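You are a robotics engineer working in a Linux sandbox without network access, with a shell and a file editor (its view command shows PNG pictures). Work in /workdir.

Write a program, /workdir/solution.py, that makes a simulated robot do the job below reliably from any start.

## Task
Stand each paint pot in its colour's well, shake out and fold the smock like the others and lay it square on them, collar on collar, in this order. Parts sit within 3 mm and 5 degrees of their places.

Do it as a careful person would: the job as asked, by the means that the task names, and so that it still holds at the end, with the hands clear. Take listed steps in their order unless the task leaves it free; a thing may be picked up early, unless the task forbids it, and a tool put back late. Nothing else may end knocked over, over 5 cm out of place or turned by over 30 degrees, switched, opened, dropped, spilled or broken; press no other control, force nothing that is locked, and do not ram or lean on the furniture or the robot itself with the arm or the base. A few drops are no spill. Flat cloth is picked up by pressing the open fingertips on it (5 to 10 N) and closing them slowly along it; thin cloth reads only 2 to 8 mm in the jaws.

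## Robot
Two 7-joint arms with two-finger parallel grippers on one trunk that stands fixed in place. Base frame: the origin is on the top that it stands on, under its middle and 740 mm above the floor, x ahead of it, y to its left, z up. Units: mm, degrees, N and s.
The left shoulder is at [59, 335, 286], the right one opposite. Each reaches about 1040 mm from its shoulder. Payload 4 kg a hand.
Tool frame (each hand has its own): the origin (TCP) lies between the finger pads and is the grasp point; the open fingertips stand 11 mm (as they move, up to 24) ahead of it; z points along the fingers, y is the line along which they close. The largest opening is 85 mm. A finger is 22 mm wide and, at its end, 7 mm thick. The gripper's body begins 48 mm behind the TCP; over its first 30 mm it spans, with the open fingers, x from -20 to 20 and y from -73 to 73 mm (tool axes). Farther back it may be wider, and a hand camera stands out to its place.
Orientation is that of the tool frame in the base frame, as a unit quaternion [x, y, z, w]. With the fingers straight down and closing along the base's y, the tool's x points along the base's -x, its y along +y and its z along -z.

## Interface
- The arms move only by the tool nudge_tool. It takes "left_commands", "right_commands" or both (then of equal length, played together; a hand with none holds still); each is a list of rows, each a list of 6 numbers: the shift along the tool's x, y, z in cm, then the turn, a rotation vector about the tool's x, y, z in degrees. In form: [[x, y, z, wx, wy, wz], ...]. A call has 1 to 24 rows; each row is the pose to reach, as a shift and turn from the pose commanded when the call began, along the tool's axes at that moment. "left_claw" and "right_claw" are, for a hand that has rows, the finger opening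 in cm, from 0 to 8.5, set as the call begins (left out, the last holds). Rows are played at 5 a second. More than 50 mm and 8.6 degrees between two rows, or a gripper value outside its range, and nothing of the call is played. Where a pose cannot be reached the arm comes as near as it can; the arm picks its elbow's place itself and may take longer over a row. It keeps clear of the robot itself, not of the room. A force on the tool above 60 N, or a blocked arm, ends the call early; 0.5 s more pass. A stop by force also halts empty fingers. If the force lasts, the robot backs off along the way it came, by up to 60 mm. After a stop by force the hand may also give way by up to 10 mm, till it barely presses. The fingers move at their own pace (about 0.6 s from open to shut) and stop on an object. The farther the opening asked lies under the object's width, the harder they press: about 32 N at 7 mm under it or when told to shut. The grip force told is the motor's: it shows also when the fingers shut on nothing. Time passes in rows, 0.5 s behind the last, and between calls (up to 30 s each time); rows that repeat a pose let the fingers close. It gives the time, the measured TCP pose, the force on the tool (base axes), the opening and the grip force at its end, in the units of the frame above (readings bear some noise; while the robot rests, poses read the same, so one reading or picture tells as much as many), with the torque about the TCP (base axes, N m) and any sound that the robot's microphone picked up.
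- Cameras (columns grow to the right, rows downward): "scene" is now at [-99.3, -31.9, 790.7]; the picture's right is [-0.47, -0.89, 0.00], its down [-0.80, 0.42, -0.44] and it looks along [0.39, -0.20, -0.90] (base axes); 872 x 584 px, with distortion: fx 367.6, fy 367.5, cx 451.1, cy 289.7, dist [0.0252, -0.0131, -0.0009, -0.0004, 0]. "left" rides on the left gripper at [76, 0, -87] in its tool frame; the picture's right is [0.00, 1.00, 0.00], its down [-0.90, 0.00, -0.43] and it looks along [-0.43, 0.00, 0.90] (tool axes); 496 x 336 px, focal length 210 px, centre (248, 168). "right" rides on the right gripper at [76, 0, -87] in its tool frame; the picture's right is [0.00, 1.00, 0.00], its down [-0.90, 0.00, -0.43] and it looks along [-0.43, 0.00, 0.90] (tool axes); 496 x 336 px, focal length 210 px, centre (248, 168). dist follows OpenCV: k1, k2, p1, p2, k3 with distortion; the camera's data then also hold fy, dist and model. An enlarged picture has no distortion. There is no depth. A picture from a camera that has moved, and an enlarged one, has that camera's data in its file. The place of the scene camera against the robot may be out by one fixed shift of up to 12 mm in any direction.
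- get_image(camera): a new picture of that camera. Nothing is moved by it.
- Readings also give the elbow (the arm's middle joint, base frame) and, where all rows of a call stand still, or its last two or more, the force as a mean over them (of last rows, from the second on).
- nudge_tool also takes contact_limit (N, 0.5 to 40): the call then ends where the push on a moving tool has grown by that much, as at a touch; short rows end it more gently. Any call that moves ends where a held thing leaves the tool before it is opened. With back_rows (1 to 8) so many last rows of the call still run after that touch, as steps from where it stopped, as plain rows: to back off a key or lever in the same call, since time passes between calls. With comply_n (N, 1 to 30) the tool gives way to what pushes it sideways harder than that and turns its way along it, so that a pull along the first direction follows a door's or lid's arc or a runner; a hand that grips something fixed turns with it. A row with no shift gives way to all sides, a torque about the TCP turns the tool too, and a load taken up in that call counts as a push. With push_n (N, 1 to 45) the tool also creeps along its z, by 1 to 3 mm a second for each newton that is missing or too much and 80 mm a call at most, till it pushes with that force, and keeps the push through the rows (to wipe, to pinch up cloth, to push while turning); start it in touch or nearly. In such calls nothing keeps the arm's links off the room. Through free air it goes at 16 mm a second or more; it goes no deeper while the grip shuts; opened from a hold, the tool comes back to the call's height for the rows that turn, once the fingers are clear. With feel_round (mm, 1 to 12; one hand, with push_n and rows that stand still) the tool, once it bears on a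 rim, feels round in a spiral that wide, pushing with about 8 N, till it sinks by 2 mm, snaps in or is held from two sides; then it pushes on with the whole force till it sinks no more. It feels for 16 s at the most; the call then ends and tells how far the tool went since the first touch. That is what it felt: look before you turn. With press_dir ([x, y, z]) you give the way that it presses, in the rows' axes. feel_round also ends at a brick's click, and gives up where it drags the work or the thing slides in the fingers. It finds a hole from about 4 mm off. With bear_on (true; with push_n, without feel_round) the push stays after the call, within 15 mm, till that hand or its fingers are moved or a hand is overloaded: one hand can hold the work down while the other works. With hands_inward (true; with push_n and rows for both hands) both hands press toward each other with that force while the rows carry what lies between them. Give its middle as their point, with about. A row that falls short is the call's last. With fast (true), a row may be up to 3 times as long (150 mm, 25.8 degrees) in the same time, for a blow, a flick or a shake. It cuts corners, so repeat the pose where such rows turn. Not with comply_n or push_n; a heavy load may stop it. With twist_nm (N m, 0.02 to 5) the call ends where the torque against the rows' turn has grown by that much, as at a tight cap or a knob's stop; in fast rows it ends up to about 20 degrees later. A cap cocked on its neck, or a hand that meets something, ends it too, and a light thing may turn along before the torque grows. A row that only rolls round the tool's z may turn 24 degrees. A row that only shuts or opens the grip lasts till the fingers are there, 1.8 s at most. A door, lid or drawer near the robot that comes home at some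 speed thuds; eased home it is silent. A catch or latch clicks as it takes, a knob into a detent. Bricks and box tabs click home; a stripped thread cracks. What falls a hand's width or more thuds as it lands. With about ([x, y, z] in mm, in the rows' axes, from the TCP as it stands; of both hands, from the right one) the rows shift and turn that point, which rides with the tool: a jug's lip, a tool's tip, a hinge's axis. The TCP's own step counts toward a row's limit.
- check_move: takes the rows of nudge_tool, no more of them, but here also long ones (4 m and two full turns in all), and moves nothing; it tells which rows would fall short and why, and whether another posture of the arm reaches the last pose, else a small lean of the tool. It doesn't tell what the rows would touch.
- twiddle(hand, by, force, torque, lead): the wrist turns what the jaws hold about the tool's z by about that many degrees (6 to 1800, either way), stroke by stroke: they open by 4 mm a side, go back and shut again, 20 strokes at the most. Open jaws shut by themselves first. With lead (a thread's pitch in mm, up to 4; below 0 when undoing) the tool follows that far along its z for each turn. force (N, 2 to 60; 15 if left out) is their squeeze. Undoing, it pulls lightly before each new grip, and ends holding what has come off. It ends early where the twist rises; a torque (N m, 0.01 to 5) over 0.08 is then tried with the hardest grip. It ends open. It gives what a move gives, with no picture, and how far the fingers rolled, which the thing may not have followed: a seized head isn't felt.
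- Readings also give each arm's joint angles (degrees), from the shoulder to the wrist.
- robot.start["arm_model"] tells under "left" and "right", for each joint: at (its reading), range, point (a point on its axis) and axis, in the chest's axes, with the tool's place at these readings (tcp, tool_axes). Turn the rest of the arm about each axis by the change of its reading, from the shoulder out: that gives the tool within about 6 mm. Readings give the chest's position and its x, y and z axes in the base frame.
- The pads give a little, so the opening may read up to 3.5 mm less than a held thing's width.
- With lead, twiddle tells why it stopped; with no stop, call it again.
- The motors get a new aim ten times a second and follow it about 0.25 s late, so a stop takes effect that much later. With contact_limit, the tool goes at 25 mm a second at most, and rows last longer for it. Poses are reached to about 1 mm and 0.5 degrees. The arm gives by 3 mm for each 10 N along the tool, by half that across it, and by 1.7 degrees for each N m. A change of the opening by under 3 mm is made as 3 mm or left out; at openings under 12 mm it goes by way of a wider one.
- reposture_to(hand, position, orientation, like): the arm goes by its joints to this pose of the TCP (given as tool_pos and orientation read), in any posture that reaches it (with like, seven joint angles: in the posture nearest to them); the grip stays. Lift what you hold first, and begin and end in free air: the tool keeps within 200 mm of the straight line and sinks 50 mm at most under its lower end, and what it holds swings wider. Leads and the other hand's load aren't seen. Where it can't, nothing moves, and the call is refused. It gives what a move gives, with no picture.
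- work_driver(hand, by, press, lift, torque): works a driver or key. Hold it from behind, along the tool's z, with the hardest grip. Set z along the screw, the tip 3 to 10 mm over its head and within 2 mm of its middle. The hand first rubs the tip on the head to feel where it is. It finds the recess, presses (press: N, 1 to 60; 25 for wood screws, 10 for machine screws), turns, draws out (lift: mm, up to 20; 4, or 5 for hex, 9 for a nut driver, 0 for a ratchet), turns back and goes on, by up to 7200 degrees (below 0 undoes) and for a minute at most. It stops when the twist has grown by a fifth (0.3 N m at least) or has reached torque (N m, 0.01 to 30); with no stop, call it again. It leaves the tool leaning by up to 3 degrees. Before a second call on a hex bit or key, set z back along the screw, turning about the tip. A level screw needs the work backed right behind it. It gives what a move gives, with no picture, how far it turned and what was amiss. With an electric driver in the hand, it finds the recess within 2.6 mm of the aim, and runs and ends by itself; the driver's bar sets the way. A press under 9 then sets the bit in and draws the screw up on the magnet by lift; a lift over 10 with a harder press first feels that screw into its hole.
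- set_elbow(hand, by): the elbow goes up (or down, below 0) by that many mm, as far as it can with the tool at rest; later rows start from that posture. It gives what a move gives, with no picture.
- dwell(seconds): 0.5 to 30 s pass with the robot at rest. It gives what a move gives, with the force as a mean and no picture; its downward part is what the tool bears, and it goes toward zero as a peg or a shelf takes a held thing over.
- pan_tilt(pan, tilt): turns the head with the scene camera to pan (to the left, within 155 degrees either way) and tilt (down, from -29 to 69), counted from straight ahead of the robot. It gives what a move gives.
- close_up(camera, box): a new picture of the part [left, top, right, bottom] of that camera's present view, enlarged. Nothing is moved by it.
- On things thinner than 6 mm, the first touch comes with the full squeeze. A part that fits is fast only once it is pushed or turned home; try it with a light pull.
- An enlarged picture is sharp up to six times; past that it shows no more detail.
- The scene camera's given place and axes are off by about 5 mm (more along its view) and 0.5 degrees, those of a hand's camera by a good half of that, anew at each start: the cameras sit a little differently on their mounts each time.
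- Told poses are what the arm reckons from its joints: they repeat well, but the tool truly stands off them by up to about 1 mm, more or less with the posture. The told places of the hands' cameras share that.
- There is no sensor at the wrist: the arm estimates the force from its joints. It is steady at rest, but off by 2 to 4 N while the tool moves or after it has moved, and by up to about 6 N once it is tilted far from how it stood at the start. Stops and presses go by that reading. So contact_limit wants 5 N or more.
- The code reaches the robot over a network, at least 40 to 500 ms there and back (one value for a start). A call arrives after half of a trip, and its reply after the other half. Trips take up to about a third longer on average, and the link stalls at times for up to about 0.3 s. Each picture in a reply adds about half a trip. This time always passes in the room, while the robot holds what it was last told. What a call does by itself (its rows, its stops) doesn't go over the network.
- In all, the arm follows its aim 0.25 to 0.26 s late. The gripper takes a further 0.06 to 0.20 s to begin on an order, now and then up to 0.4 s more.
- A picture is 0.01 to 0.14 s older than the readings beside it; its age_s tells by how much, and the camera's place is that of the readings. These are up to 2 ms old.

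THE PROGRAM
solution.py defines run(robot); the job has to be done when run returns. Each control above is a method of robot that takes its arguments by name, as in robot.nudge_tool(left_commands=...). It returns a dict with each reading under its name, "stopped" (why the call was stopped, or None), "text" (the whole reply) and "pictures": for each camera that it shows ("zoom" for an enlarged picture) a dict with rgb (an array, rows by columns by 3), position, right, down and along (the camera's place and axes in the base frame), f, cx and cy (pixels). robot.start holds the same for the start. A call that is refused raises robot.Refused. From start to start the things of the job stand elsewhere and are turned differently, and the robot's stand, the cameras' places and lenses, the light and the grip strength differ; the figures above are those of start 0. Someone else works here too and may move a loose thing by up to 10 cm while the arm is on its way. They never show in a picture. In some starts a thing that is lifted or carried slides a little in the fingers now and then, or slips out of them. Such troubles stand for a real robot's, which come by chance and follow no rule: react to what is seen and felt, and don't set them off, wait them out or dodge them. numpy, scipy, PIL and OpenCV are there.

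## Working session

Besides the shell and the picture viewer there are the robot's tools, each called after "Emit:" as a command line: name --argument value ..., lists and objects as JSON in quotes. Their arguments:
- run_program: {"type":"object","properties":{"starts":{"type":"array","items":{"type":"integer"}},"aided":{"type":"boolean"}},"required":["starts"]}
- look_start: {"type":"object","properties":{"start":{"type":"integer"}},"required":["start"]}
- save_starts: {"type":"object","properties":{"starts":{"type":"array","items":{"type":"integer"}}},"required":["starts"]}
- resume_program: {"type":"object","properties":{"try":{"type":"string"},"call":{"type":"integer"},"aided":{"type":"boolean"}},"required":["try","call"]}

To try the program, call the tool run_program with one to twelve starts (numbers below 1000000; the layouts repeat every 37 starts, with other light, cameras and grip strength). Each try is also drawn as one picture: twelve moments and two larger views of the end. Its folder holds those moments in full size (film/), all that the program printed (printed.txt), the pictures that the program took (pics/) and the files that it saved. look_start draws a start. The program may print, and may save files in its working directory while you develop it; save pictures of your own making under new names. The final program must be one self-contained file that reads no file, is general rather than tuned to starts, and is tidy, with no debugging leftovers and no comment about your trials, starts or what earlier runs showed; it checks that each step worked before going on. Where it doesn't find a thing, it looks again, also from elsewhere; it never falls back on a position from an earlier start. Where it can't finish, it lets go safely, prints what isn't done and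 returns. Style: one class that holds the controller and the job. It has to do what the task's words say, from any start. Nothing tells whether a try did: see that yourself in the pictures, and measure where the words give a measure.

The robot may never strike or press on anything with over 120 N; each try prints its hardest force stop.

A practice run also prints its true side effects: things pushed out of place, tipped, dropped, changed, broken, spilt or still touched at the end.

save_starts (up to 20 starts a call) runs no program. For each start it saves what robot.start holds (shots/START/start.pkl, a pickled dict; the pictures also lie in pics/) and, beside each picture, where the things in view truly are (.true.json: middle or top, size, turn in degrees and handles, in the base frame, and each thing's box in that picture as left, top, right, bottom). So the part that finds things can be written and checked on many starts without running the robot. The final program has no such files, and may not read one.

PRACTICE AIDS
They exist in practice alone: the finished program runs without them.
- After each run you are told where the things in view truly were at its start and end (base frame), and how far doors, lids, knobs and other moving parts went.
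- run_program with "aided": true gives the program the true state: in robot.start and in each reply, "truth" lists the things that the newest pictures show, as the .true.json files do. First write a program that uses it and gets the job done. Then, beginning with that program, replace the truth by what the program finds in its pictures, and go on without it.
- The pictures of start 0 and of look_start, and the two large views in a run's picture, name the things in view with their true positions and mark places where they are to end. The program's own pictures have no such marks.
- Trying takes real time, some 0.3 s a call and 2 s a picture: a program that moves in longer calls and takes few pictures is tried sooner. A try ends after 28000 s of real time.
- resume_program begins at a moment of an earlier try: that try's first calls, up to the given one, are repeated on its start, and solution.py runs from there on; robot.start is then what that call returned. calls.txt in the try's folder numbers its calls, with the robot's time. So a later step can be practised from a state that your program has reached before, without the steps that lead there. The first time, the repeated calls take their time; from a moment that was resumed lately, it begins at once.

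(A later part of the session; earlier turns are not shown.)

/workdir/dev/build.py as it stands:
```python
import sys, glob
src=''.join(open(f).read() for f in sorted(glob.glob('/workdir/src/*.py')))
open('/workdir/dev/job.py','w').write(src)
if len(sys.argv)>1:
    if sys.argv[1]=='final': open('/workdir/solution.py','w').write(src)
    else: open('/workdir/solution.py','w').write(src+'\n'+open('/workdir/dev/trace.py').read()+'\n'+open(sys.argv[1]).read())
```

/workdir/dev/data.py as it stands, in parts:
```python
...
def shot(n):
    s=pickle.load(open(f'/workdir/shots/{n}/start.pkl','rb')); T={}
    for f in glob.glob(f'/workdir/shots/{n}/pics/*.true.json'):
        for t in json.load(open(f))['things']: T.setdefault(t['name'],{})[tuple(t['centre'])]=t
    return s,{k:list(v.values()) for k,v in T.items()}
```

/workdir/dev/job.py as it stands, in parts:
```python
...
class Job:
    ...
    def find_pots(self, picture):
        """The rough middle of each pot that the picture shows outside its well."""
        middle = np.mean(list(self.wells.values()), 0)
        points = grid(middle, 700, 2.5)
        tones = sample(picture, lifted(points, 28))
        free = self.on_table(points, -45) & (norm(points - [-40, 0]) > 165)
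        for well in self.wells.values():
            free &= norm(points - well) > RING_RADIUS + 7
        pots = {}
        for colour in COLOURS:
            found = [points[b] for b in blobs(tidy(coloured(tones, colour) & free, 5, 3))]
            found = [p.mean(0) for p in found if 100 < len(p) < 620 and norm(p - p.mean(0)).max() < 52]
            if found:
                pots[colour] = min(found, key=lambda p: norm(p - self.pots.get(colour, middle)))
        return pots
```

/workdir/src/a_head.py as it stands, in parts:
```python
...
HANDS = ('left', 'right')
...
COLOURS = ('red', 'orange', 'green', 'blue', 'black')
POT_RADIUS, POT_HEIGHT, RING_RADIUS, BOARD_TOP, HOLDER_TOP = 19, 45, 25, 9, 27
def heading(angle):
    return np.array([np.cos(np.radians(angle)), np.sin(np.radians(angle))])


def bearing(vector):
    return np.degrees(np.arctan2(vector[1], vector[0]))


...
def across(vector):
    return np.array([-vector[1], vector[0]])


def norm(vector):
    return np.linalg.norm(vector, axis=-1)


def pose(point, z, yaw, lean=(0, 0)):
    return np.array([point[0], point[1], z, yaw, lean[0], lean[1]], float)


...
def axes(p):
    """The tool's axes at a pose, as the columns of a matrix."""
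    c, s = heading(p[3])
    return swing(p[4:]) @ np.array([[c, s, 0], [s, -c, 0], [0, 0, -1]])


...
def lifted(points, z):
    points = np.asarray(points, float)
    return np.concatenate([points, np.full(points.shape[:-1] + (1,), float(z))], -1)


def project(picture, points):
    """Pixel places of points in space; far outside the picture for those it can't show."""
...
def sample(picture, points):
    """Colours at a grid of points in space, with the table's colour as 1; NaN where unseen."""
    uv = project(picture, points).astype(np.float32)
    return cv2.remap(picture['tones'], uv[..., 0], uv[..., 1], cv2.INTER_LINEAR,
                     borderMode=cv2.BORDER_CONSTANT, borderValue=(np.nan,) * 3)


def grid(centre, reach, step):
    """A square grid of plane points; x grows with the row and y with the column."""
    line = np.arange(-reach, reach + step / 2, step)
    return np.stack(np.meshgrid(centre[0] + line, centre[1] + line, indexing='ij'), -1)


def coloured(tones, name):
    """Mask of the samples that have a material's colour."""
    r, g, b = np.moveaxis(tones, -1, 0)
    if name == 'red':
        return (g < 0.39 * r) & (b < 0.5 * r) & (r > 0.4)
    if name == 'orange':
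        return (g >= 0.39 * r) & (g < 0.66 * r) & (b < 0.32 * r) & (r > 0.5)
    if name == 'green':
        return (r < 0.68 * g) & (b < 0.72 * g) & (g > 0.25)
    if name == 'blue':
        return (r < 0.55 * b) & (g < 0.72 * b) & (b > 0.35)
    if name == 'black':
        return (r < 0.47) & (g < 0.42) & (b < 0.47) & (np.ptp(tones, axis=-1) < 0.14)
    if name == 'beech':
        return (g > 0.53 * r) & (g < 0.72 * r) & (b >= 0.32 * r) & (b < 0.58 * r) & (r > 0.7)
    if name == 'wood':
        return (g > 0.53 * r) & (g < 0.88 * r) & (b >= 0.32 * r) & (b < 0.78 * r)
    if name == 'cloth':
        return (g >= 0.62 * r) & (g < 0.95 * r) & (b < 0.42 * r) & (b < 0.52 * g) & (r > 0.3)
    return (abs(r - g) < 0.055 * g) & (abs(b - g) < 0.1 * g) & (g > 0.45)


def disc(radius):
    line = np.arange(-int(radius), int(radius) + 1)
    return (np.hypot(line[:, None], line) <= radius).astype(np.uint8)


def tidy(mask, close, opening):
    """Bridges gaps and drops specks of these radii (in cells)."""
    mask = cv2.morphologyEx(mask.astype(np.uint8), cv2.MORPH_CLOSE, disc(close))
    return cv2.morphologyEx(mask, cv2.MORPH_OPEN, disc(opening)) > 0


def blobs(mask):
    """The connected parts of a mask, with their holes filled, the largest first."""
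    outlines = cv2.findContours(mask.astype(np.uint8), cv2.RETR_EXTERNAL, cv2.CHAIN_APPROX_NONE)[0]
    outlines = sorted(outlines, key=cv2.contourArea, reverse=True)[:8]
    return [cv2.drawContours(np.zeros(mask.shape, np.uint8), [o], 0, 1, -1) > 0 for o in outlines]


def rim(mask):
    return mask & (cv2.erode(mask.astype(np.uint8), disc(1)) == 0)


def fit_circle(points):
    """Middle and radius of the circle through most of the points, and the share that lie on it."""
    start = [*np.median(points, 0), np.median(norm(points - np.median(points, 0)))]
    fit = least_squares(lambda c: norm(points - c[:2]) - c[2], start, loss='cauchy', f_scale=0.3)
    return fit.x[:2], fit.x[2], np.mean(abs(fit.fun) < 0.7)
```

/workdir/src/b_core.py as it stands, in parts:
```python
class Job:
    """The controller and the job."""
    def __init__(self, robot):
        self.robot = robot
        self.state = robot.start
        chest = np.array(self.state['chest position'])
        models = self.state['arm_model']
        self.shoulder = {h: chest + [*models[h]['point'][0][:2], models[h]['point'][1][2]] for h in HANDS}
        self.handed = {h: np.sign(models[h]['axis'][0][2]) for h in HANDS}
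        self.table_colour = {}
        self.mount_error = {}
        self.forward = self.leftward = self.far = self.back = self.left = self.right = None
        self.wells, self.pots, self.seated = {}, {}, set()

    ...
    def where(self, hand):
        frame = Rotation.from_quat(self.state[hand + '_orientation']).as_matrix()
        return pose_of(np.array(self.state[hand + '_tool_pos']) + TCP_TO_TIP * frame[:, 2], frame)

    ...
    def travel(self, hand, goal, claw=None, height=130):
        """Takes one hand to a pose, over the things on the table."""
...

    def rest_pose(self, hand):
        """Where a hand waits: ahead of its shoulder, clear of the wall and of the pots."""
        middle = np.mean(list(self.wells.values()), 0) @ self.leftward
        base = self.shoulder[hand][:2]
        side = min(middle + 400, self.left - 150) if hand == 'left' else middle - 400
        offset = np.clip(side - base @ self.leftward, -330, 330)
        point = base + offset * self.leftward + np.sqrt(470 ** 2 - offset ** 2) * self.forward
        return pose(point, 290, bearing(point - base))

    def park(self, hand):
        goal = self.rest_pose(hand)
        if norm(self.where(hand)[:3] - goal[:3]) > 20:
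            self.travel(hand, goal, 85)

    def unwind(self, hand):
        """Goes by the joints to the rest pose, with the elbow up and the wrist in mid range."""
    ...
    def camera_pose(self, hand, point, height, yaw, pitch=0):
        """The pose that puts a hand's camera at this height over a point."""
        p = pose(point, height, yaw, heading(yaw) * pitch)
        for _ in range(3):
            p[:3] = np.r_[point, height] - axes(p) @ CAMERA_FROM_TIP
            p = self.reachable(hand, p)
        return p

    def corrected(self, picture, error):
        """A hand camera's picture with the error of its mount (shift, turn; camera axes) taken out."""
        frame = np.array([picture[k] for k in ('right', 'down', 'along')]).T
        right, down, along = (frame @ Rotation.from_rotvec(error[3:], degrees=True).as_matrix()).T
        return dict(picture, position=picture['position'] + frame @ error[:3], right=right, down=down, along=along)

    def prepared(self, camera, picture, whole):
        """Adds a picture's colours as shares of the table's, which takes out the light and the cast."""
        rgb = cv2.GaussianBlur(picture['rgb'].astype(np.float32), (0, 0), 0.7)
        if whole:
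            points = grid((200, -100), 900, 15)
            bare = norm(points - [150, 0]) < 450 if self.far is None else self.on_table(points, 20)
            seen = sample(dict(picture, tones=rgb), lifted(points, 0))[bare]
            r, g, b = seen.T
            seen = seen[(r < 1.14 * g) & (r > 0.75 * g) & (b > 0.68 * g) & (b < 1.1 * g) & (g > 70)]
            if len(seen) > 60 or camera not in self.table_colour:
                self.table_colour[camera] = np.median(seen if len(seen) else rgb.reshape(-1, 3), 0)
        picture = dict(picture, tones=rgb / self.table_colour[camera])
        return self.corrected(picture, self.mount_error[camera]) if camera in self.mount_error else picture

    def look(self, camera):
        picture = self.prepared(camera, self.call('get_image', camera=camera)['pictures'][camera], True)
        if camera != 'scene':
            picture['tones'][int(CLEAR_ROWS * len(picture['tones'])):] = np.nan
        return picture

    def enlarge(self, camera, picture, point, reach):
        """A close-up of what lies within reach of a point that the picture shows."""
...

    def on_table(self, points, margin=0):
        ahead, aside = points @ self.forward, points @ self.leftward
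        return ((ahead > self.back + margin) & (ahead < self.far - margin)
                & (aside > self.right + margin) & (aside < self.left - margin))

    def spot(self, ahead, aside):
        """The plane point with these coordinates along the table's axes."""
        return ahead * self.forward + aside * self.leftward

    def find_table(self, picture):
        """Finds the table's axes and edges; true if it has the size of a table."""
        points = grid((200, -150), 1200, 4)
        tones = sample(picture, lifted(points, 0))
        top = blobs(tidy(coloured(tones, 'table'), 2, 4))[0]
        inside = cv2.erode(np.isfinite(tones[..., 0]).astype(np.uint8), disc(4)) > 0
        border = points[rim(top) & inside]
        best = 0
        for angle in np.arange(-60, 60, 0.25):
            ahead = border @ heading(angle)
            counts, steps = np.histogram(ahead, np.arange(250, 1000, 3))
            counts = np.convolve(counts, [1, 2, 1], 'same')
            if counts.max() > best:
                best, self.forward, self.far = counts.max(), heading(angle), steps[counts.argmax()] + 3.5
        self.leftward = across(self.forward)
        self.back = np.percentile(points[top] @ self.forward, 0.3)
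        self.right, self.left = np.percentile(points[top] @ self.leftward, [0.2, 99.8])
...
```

View /workdir/dev/v.jpg

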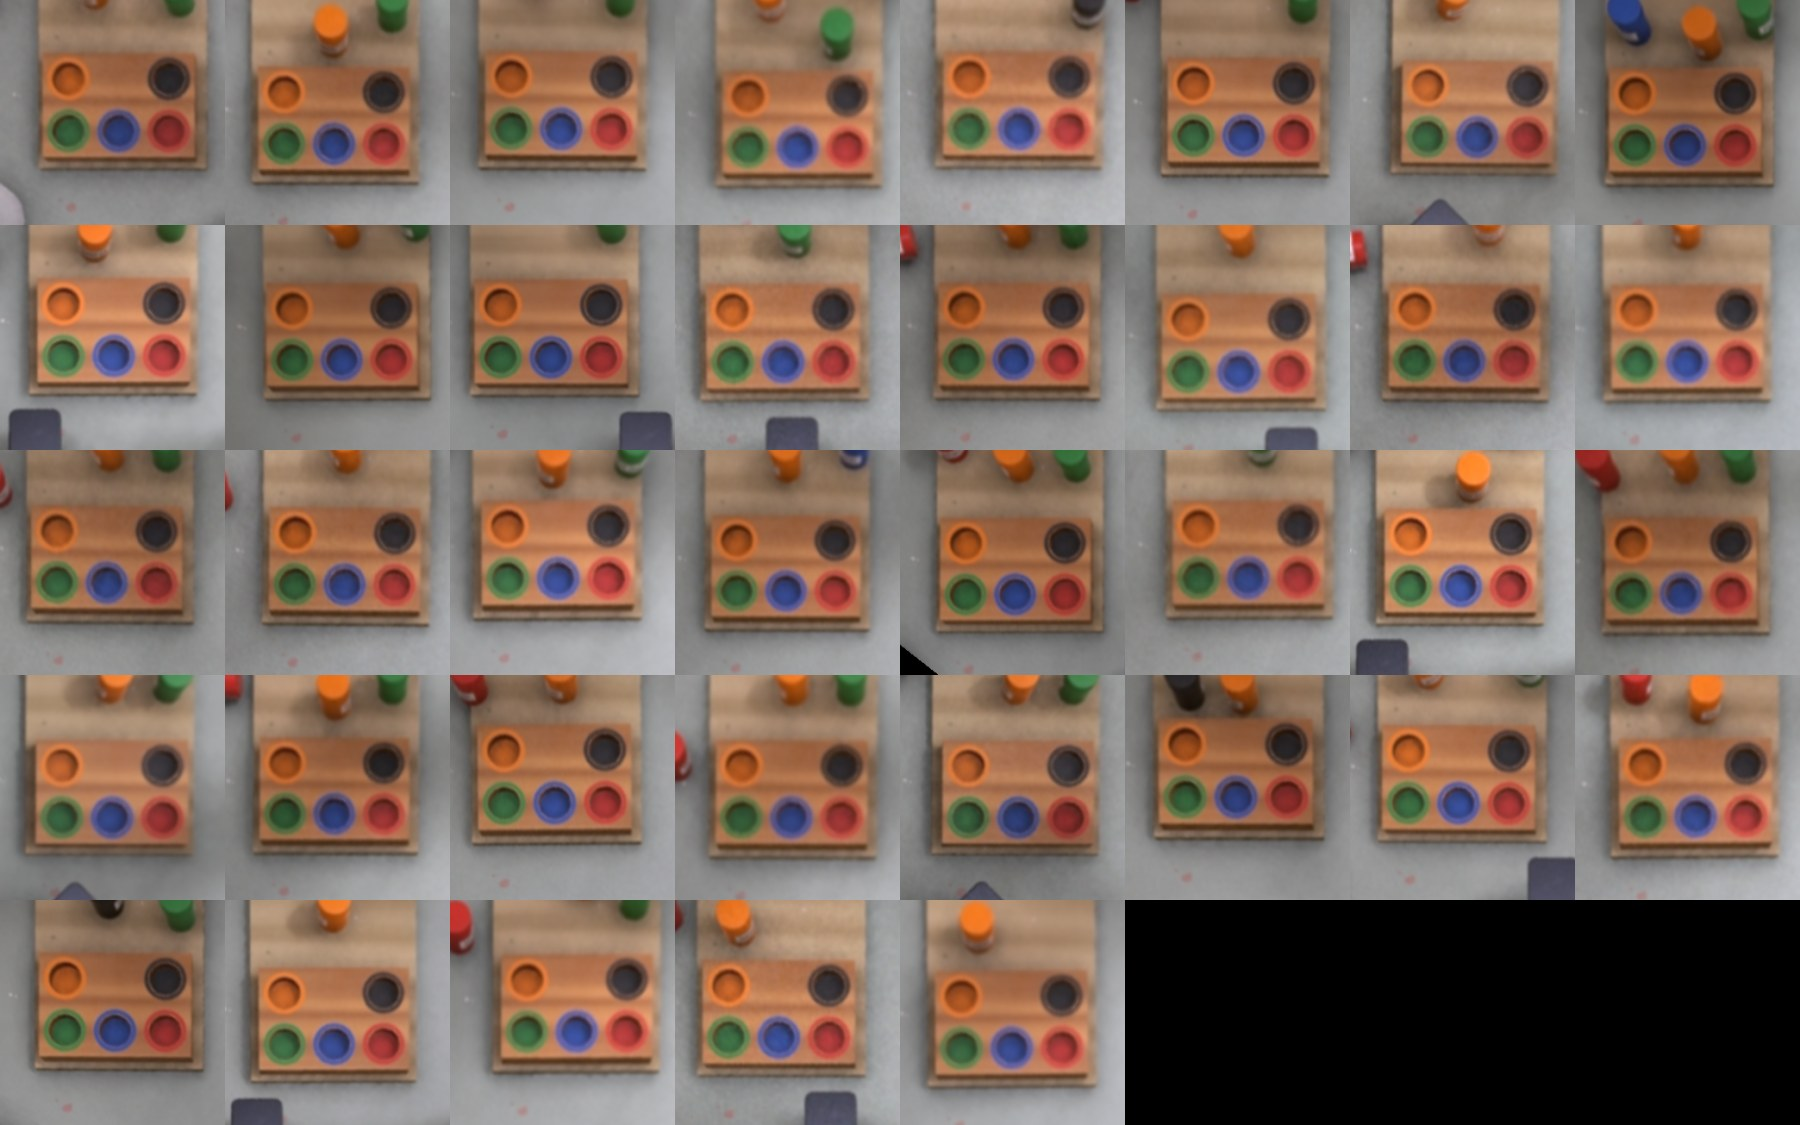

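```bash
cd /workdir; python - <<'E'
import re
a=open('src/a_head.py').read()
a=a.replace("(r < 0.68 * g) & (b < 0.72 * g) & (g > 0.25)","(r < 0.82 * g) & (b < 0.8 * g) & (g > 0.2)")
a=a.replace("(g < 0.66 * r) & (b < 0.32 * r) & (r > 0.5)","(g < 0.66 * r) & (b < 0.34 * r) & (r > 0.45)")
a=a.replace("(b >= 0.32 * r)","(b >= 0.34 * r)")
a=a.replace("(r < 0.47) & (g < 0.42) & (b < 0.47) & (np.ptp(tones, axis=-1) < 0.14)","(r < 0.58) & (g < 0.48) & (b < 0.52) & (np.ptp(tones, axis=-1) < 0.16)")
open('src/a_head.py','w').write(a)
b=open('src/b_core.py').read()
b=b.replace("self.forward = self.leftward = self.far = self.back = self.left = self.right = None","self.forward = self.leftward = self.far = None")
i=b.index("    def on_table"); 
b=b[:i]+'''    def on_table(self, points, margin=0):
        """Which plane points lie between the robot and the table's far edge."""
        ahead = points @ self.forward
        return (ahead > self.far - 760) & (ahead < self.far - margin)

    def spot(self, ahead, aside):
        """The plane point with these coordinates along the table's axes."""
        return ahead * self.forward + aside * self.leftward

    def find_table(self, picture):
        """Finds the table's far edge and its axes; true if a long straight edge shows."""
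        points = grid((200, -150), 1100, 4)
        tones = sample(picture, lifted(points, 0))
        top = np.any(blobs(tidy(coloured(tones, 'table'), 2, 4))[:2], 0)
        inside = cv2.erode(np.isfinite(tones[..., 0]).astype(np.uint8), disc(4)) > 0
        border = points[rim(top) & inside]
        best = 0
        for angle in np.arange(-60, 60, 0.25):
            counts, steps = np.histogram(border @ heading(angle), np.arange(250, 1000, 3))
            counts = np.convolve(counts, [1, 2, 1], 'same')
            if counts.max() > best:
                best, self.forward, self.far = counts.max(), heading(angle), steps[counts.argmax()] + 3.5
        self.leftward = across(self.forward)
        return best > 100
'''
i=b.index("    def rest_pose"); k=b.index("    def park")
b=b[:i]+'''    def rest_pose(self, hand):
        """Where a hand waits: ahead of its shoulder, high over the table."""
        return pose(self.shoulder[hand][:2] + 400 * self.forward, 330, bearing(self.forward))

'''+b[k:]
b=b.replace("""            bare = norm(points - [150, 0]) < 450 if self.far is None else self.on_table(points, 20)
""","""            bare = norm(points - [150, -100]) < 450 if self.far is None else self.on_table(points, 20)
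""")
open('src/b_core.py','w').write(b)
E
cat > src/c_pots.py <<'E'

    # ---------------------------------------------------------------- finding pots and wells

    def find_wells(self, picture):
        """The rough middle of each coloured well that the picture shows in the beech holder."""
        points = grid((300, 0), 500, 2)
        tones = sample(picture, lifted(points, HOLDER_TOP))
        beech = (coloured(tones, 'beech') & self.on_table(points, 20)).astype(np.float32)
        near = cv2.filter2D(beech, -1, disc(45) / disc(45).sum())
        holder = norm(points - points.reshape(-1, 2)[near.argmax()]) < 130
        inner = np.pad(disc(12), 4).astype(np.float32)
        outer = disc(16) - np.pad(disc(13), 3).astype(np.float32)
        surround = cv2.filter2D(beech, -1, outer / outer.sum())
        wells = {}
        for colour in COLOURS:
            mask = tidy(coloured(tones, colour), 2, 1).astype(np.float32)
            score = (cv2.filter2D(mask, -1, inner / inner.sum() - outer / outer.sum()) + surround / 2) * holder
            if score.max() > 0.8:
                wells[colour] = points.reshape(-1, 2)[score.argmax()]
        return wells

    def find_pots(self, picture):
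        """The rough middle of each pot that the picture shows outside its well."""
        middle = np.mean(list(self.wells.values()), 0)
        points = grid(middle, 600, 2.5)
        tones = sample(picture, lifted(points, 28))
        free = self.on_table(points, -45) & (norm(points - [-40, 0]) > 165)
        for well in self.wells.values():
            free &= norm(points - well) > RING_RADIUS + 7
        pots = {}
        for colour in COLOURS:
            found = [points[b] for b in blobs(tidy(coloured(tones, colour) & free, 5, 3))]
            found = [p.mean(0) for p in found if 100 < len(p) < 620 and norm(p - p.mean(0)).max() < 52]
            if found:
                pots[colour] = min(found, key=lambda p: norm(p - self.pots.get(colour, middle)))
        return pots

    def ring(self, picture, colour):
        """The middle of a well's ring in a close view, or None."""
        points = grid(self.wells[colour], 55, 0.4)
        mask = tidy(coloured(sample(picture, lifted(points, HOLDER_TOP)), colour), 3, 3)
        for blob in blobs(mask)[:1]:
            centre, radius, share = fit_circle(points[rim(blob)])
            if abs(radius - RING_RADIUS) < 2 and share > 0.7:
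                return centre
        return None

    def view_pose(self, hand, point, height, yaw):
        """A pose whose camera has a plane point in the middle of its free view."""
        p = self.camera_pose(hand, point, height, yaw, 5)
        for _ in range(2):
            sight = axes(p) @ [-0.16, 0, 1]
            p = self.camera_pose(hand, point - sight[:2] / -sight[2] * (height - HOLDER_TOP), height, yaw, 5)
        return p

    def calibrate(self, hand):
        """Finds how a hand's camera sits on its mount, and the wells, from three views of the holder."""
        middle = np.mean(list(self.wells.values()), 0)
        outward = bearing(middle - self.shoulder[hand][:2])
        sightings = []
        for turn in (-80, 0, 80):
            self.travel(hand, self.view_pose(hand, middle, 290, outward + turn), 85)
            picture = self.enlarge(hand, self.look(hand), np.r_[middle, HOLDER_TOP], 105)
            rings = {colour: self.ring(picture, colour) for colour in COLOURS}
            sightings += [(picture, COLOURS.index(colour), project(picture, np.r_[centre, HOLDER_TOP]))
                          for colour, centre in rings.items() if centre is not None]

        def misfit(unknown):
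            wells = lifted(unknown[6:].reshape(-1, 2), HOLDER_TOP)
            off = [(project(self.corrected(picture, unknown[:6]), wells[index]) - pixel) / picture['f'] * 260
                   for picture, index, pixel in sightings]
            return np.concatenate(off + [unknown[:3] / 10, unknown[3:6]])

        if len(sightings) < 9:
            return False
        fit = least_squares(misfit, np.r_[np.zeros(6), np.ravel([self.wells[c] for c in COLOURS])], loss='soft_l1')
        self.mount_error[hand] = fit.x[:6]
        self.wells = dict(zip(COLOURS, fit.x[6:].reshape(-1, 2)))
        self.note('calibrate', hand, len(sightings), fit.x, np.abs(fit.fun[:-6]).max())
        return True
E
cat > src/z_note.py <<'E'

    def note(self, *things):
        pass
E
cat > dev/trace.py <<'E'
import time, pickle, os
np.set_printoptions(precision=1, suppress=True, linewidth=220)
class Traced(Job):
    n = 0; truth = None; quiet = False; t0 = time.time()
    def __init__(s, robot):
        if 'arm_model' not in robot.start:
            robot.start['arm_model'] = pickle.load(open('/workdir/shots/1/start.pkl', 'rb'))['arm_model']
        s.truth = robot.start.get('truth')
        super().__init__(robot)
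    def call(s, control, **k):
        t = time.time()
        try: o = super().call(control, **k)
        except s.robot.Refused as e:
            print(f'[-] {control} REFUSED {e}', flush=True); raise
        s.n += 1
        if o.get('truth'): s.truth = o['truth']
        msg = f'[{s.n}] {control} {k.get("camera", "")} real={time.time()-t:.1f}/{time.time()-s.t0:.0f}'
        if 'left_tool_pos' in o:
            msg += f' t={o["t"]} {o["stopped"] or ""} ' + ' '.join(f'{a}={v}' for a, v in k.items() if 'commands' not in a and a not in ('position', 'orientation', 'like'))
            for h in HANDS:
                if h+'_commands' in k or k.get('hand') == h:
                    msg += f'\n      {h[0].upper()} n={len(k.get(h+"_commands", []))} {s.where(h)} w={o[h+"_grip_width"]} F={o[h+"_wrist_force"]} q={[round(x) for x in o[h+"_joint angles"]]}'
            extra = [l for l in o['text'].split('\n') if l.split(':')[0] not in o and l != o['stopped']]
            if extra: msg += '\n      ' + ' | '.join(extra)
        elif control == 'check_move': msg += ' ' + o['text']
        print(msg, flush=True)
        return o
    def move(s, ways, *a, **k):
        ok = super().move(ways, *a, **k)
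        if not ok: print('   SHORT', {h: (w if isinstance(w, np.ndarray) else w[-1]) for h, w in ways.items()}, flush=True)
        return ok
    def note(s, *things): print('NOTE', *things, flush=True)
    def keep(s, name, picture, **more):
        p = {k: v for k, v in picture.items() if k != 'tones'}
        p.update(more, truth=s.truth, table=dict(s.table_colour), state={k: v for k, v in s.state.items() if k != 'pictures'})
        pickle.dump(p, open(f'{s.n:03d}_{name}.pkl', 'wb'))
    def memo(s):
        pickle.dump({k: v for k, v in s.__dict__.items() if k not in ('robot', 'state', 'truth')}, open(f'memo_{s.n:03d}.pkl', 'wb'))
    def recall(s, path):
        s.__dict__.update(pickle.load(open(path, 'rb')))
E
cat > dev/p1.py <<'E'
def run(robot):
    j = Traced(robot)
    p = j.prepared('scene', robot.start['pictures']['scene'], True); print(j.find_table(p))
    j.wells = j.find_wells(p); j.pots = j.find_pots(p); print(j.wells, j.pots)
    for h in HANDS: j.unwind(h)
    j.keep('scene', j.look('scene'))
    for h in HANDS:
        print(j.calibrate(h))
        for c, q in j.pots.items():
            if (q[1] > 60) == (h == 'left'):
                yaw = bearing(q - j.shoulder[h][:2])
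                for it in range(2):
                    j.travel(h, j.camera_pose(h, q, 210, yaw, 5), 85)
                    w = j.look(h); pts = grid(q, 70, 1)
                    b = blobs(tidy(coloured(sample(w, lifted(pts, 35)), c), 8, 4))
                    if b: q = pts[b[0]].mean(0)
                j.keep('wide_'+c, w, q=q)
                j.keep('pot_'+c, j.enlarge(h, w, np.r_[q, 35], 45), q=q, hand=h)
        j.park(h)
E
cat > dev/t_scene.py <<'E'
import sys,time; sys.path.insert(0,'/workdir/dev')
from job import *; from data import shot
np.set_printoptions(precision=0,suppress=True,linewidth=200)
class R: pass
for n in range(37):
    s,T=shot(n); r=R(); r.start=s; j=Job(r); t=time.time()
    p=j.prepared('scene',s['pictures']['scene'],True); ok=j.find_table(p)
    pb=T['pots board'][0]; c=np.array(pb['centre'][:2]); 
    j.wells=j.find_wells(p); pots=j.find_pots(p)
    tp=np.array([t['centre'][:2] for t in T['paint pot']])
    print(n,ok,round(bearing(j.forward)-(pb['yaw']-90),1),np.array([j.far-c@j.forward]),
      'W',[np.array([(w-c)@j.forward,(w-c)@j.leftward]).astype(int).tolist() for w in j.wells.values()],'P',[int(norm(tp-q).min()) for q in pots.values()],round(time.time()-t,1))
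E
python dev/build.py dev/p1.py; python dev/t_scene.py
```

```text
0 True 0.0 [220.] W [[-104, -65], [-42, 51], [-104, 51], [-102, -7], [-44, -65]] P [14, 17, 17, 23, 9] 0.7
1 True -0.2 [199.] W [[-117, -53], [-60, 60], [-118, 60], [-59, -53]] P [6, 6, 4, 137, 6] 0.4
2 True -0.5 [220.] W [[-101, -55], [-40, 58], [-100, 58], [-41, -55]] P [18, 18, 18, 165, 17] 0.7
3 True 0.0 [192.] W [[-124, -69], [-64, 45], [-124, 45], [-66, -67]] P [17, 10, 12, 146, 13] 0.4
4 True 0.0 [218.] W [[-102, -65], [-42, 49], [-102, 49], [-44, -63]] P [15, 10, 23, 152, 21] 0.3
5 True 0.0 [214.] W [[-108, -65], [-48, 51], [-110, 51], [-108, -7], [-50, -65]] P [11, 13, 13, 21, 10] 0.2
6 True -0.2 [206.] W [[-110, -73], [-51, 40], [-108, 39], [-54, -73]] P [20, 21, 21, 169, 20] 0.2
7 True -0.2 [199.] W [[-119, -55], [-60, 60], [-120, 60], [-120, 2], [-59, -55]] P [8, 4, 4, 7, 8] 0.2
8 True 0.2 [218.] W [[-104, -58], [-43, 57], [-103, 57], [-44, -58]] P [13, 19, 16, 131, 14] 0.2
9 True 0.2 [210.] W [[-108, -62], [-47, 53], [-107, 51], [-108, -4], [-50, -60]] P [7, 8, 11, 17, 5] 0.2
10 True -0.2 [218.] W [[-103, -45], [-44, 70], [-106, 70], [-104, 12], [-45, -45]] P [16, 13, 19, 22, 19] 0.2
11 True 0.0 [212.] W [[-110, -53], [-50, 63], [-112, 63], [-52, -53]] P [8, 18, 14, 148, 7] 0.2
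12 True 0.0 [208.] W [[-108, -59], [-48, 55], [-106, 55], [-108, -1], [-50, -59]] P [4, 9, 9, 17, 18] 0.2
13 True 0.0 [200.] W [[-122, -59], [-62, 57], [-124, 57], [-64, -59]] P [6, 2, 12, 169, 3] 0.2
14 True -0.8 [211.] W [[-109, -60], [-50, 54], [-108, 53], [-109, -4], [-51, -59]] P [3, 13, 5, 17, 10] 0.2
15 True 0.0 [210.] W [[-110, -57], [-50, 59], [-108, 57], [-52, -55]] P [4, 8, 13, 159, 6] 0.2
16 True -1.0 [213.] W [[-105, -52], [-47, 62], [-105, 63], [-106, 5], [-47, -51]] P [15, 14, 13, 18, 13] 0.2
17 True -0.8 [211.] W [[-107, -66], [-48, 48], [-106, 47], [-107, -10], [-49, -65]] P [12, 13, 13, 15, 13] 0.2
18 True 0.2 [223.] W [[-100, -52], [-39, 63], [-101, 63], [-42, -52]] P [9, 20, 25, 124, 21] 0.2
19 True -0.2 [196.] W [[-113, -55], [-56, 58], [-114, 58], [-114, 0], [-57, -53]] P [6, 2, 19, 4, 3] 0.2
20 True 0.0 [196.] W [[-118, -61], [-60, 55], [-118, 55], [-118, -3], [-62, -61]] P [1, 4, 3, 15, 7] 0.2
21 True 0.5 [222.] W [[-100, -68], [-39, 45], [-99, 45], [-42, -68]] P [20, 28, 28, 147, 23] 0.2
22 True 0.0 [208.] W [[-110, -55], [-50, 61], [-110, 61], [-110, 1], [-52, -55]] P [4, 10, 14, 4, 4] 0.2
23 True 0.0 [196.] W [[-118, -51], [-58, 65], [-118, 65], [-60, -51]] P [10, 9, 9, 167, 11] 0.2
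24 True 0.0 [203.] W [[-118, -57], [-58, 58], [-116, 57], [-60, -55]] P [2, 2, 4, 164, 1] 0.2
25 True 0.0 [202.] W [[-112, -53], [-54, 61], [-112, 61], [-112, 3], [-54, -53]] P [9, 5, 5, 10, 16] 0.2
26 True 0.5 [225.] W [[-100, -48], [-39, 69], [-101, 67], [-99, 9], [-40, -48]] P [26, 24, 28, 31, 23] 0.2
27 True 0.0 [204.] W [[-118, -63], [-58, 53], [-116, 53], [-58, -61]] P [3, 5, 6, 166, 15] 0.2
28 True 0.0 [199.] W [[-115, -63], [-57, 50], [-115, 52], [-57, -65]] P [12, 9, 10, 164, 7] 0.2
29 True -0.5 [233.] W [[-93, -57], [-32, 60], [-94, 60], [-31, -57]] P [27, 28, 30, 107, 23] 0.2
30 True 0.0 [220.] W [[-100, -53], [-40, 63], [-100, 63], [-100, 5], [-42, -53]] P [18, 21, 24, 25, 20] 0.2
31 True 0.8 [206.] W [[-116, -65], [-55, 49], [-115, 50], [-56, -64]] P [8, 9, 10, 140, 6] 0.2
32 True -0.8 [218.] W [[-103, -62], [-42, 54], [-102, 53], [-103, -4], [-43, -61]] P [11, 4, 15, 23, 14] 0.2
33 True 0.0 [196.] W [[-118, -53], [-60, 61], [-120, 61], [-118, 3], [-62, -51]] P [6, 4, 4, 4, 32] 0.2
34 True 0.5 [214.] W [[-104, -72], [-43, 41], [-105, 41], [-46, -72]] P [19, 22, 23, 162, 22] 0.2
35 True 0.0 [208.] W [[-112, -47], [-52, 69], [-110, 69], [-52, -47]] P [11, 17, 19, 139, 13] 0.2
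36 True 0.2 [195.] W [[-124, -56], [-63, 59], [-123, 59], [-64, -54]] P [9, 3, 6, 154, 7] 0.2
```

```bash
cd /workdir; sed -i 's/(r < 0.55 \* b) & (g < 0.72 \* b) & (b > 0.35)/(r < 0.72 * b) \& (g < 0.76 * b) \& (b > 0.35)/' src/a_head.py; python dev/build.py dev/p1.py; python dev/t_scene.py | awk '{print $1, $2, $0}' | sed 's/.*W//' | cut -c1-120
```

```text
 [[-104, -65], [-42, 51], [-104, 51], [-104, -7], [-44, -65]] P [14, 17, 17, 23, 9] 0.2
 [[-117, -53], [-60, 60], [-118, 60], [-118, 2], [-59, -53]] P [6, 6, 4, 7, 6] 0.2
 [[-101, -55], [-40, 58], [-100, 58], [-100, 0], [-41, -55]] P [17, 18, 17, 21, 16] 0.2
 [[-124, -69], [-64, 45], [-124, 45], [-122, -13], [-66, -67]] P [17, 10, 12, 12, 12] 0.2
 [[-102, -65], [-42, 49], [-102, 49], [-102, -9], [-44, -63]] P [15, 10, 24, 12, 20] 0.2
 [[-108, -65], [-48, 51], [-110, 51], [-108, -7], [-50, -65]] P [11, 13, 13, 21, 10] 0.2
 [[-110, -73], [-51, 40], [-108, 39], [-109, -18], [-54, -73]] P [21, 20, 22, 27, 19] 0.2
 [[-119, -55], [-60, 60], [-120, 60], [-120, 2], [-59, -55]] P [8, 4, 4, 6, 8] 0.2
 [[-104, -58], [-43, 57], [-103, 57], [-104, 0], [-44, -58]] P [13, 19, 16, 4, 13] 0.2
 [[-108, -62], [-47, 53], [-107, 51], [-108, -4], [-50, -60]] P [7, 8, 11, 16, 5] 0.2
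 [[-103, -45], [-44, 70], [-106, 70], [-106, 12], [-45, -45]] P [16, 13, 19, 21, 19] 0.2
 [[-110, -53], [-50, 63], [-112, 63], [-110, 5], [-52, -53]] P [8, 17, 14, 12, 6] 0.2
 [[-108, -59], [-48, 55], [-106, 55], [-108, -1], [-50, -59]] P [4, 9, 9, 17, 18] 0.2
 [[-122, -59], [-62, 57], [-124, 57], [-122, -1], [-64, -59]] P [6, 3, 13, 5, 3] 0.2
 [[-109, -60], [-50, 54], [-108, 53], [-109, -4], [-51, -59]] P [3, 13, 5, 17, 10] 0.2
 [[-110, -57], [-50, 59], [-108, 57], [-110, -1], [-52, -55]] P [3, 8, 14, 15, 6] 0.2
 [[-105, -52], [-47, 62], [-105, 63], [-106, 5], [-47, -51]] P [15, 14, 13, 16, 13] 0.2
 [[-107, -66], [-48, 48], [-106, 47], [-107, -10], [-49, -65]] P [12, 13, 13, 15, 13] 0.2
 [[-100, -52], [-39, 63], [-101, 63], [-99, 5], [-42, -52]] P [10, 19, 25, 21, 21] 0.2
 [[-113, -55], [-56, 58], [-114, 58], [-114, 0], [-57, -53]] P [6, 2, 19, 3, 3] 0.2
 [[-118, -61], [-60, 55], [-118, 55], [-118, -3], [-62, -61]] P [1, 4, 3, 15, 7] 0.2
 [[-100, -68], [-39, 45], [-99, 45], [-98, -12], [-42, -68]] P [20, 29, 27, 31, 23] 0.2
 [[-110, -55], [-50, 61], [-110, 61], [-110, 1], [-52, -55]] P [4, 10, 14, 3, 4] 0.2
 [[-118, -51], [-58, 65], [-118, 65], [-118, 7], [-60, -51]] P [10, 9, 9, 9, 11] 0.2
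 [[-118, -57], [-58, 58], [-116, 57], [-116, 0], [-60, -55]] P [3, 2, 4, 8, 0] 0.2
 [[-112, -53], [-54, 61], [-112, 61], [-112, 3], [-54, -53]] P [9, 5, 5, 9, 16] 0.2
 [[-100, -48], [-39, 69], [-101, 67], [-99, 9], [-40, -48]] P [26, 24, 28, 30, 23] 0.2
 [[-118, -63], [-58, 53], [-116, 53], [-116, -5], [-58, -61]] P [3, 6, 6, 8, 14] 0.2
 [[-115, -63], [-57, 50], [-115, 52], [-115, -7], [-57, -65]] P [12, 9, 10, 10, 7] 0.2
 [[-93, -57], [-32, 60], [-94, 60], [-94, 0], [-31, -57]] P [27, 29, 31, 16, 23] 0.2
 [[-100, -53], [-40, 63], [-100, 63], [-100, 5], [-42, -53]] P [18, 21, 24, 22, 20] 0.2
 [[-116, -65], [-55, 49], [-115, 50], [-114, -7], [-56, -64]] P [8, 9, 10, 16, 6] 0.2
 [[-103, -62], [-42, 54], [-102, 53], [-103, -4], [-43, -61]] P [11, 4, 15, 22, 14] 0.2
 [[-118, -53], [-60, 61], [-120, 61], [-118, 3], [-62, -51]] P [6, 4, 4, 5, 32] 0.2
 [[-104, -72], [-43, 41], [-105, 41], [-104, -16], [-46, -72]] P [19, 21, 23, 25, 22] 0.2
 [[-112, -47], [-52, 69], [-110, 69], [-112, 9], [-52, -47]] P [11, 16, 19, 11, 13] 0.2
 [[-124, -56], [-63, 59], [-123, 59], [-121, 1], [-64, -54]] P [9, 3, 6, 16, 7] 0.2
```

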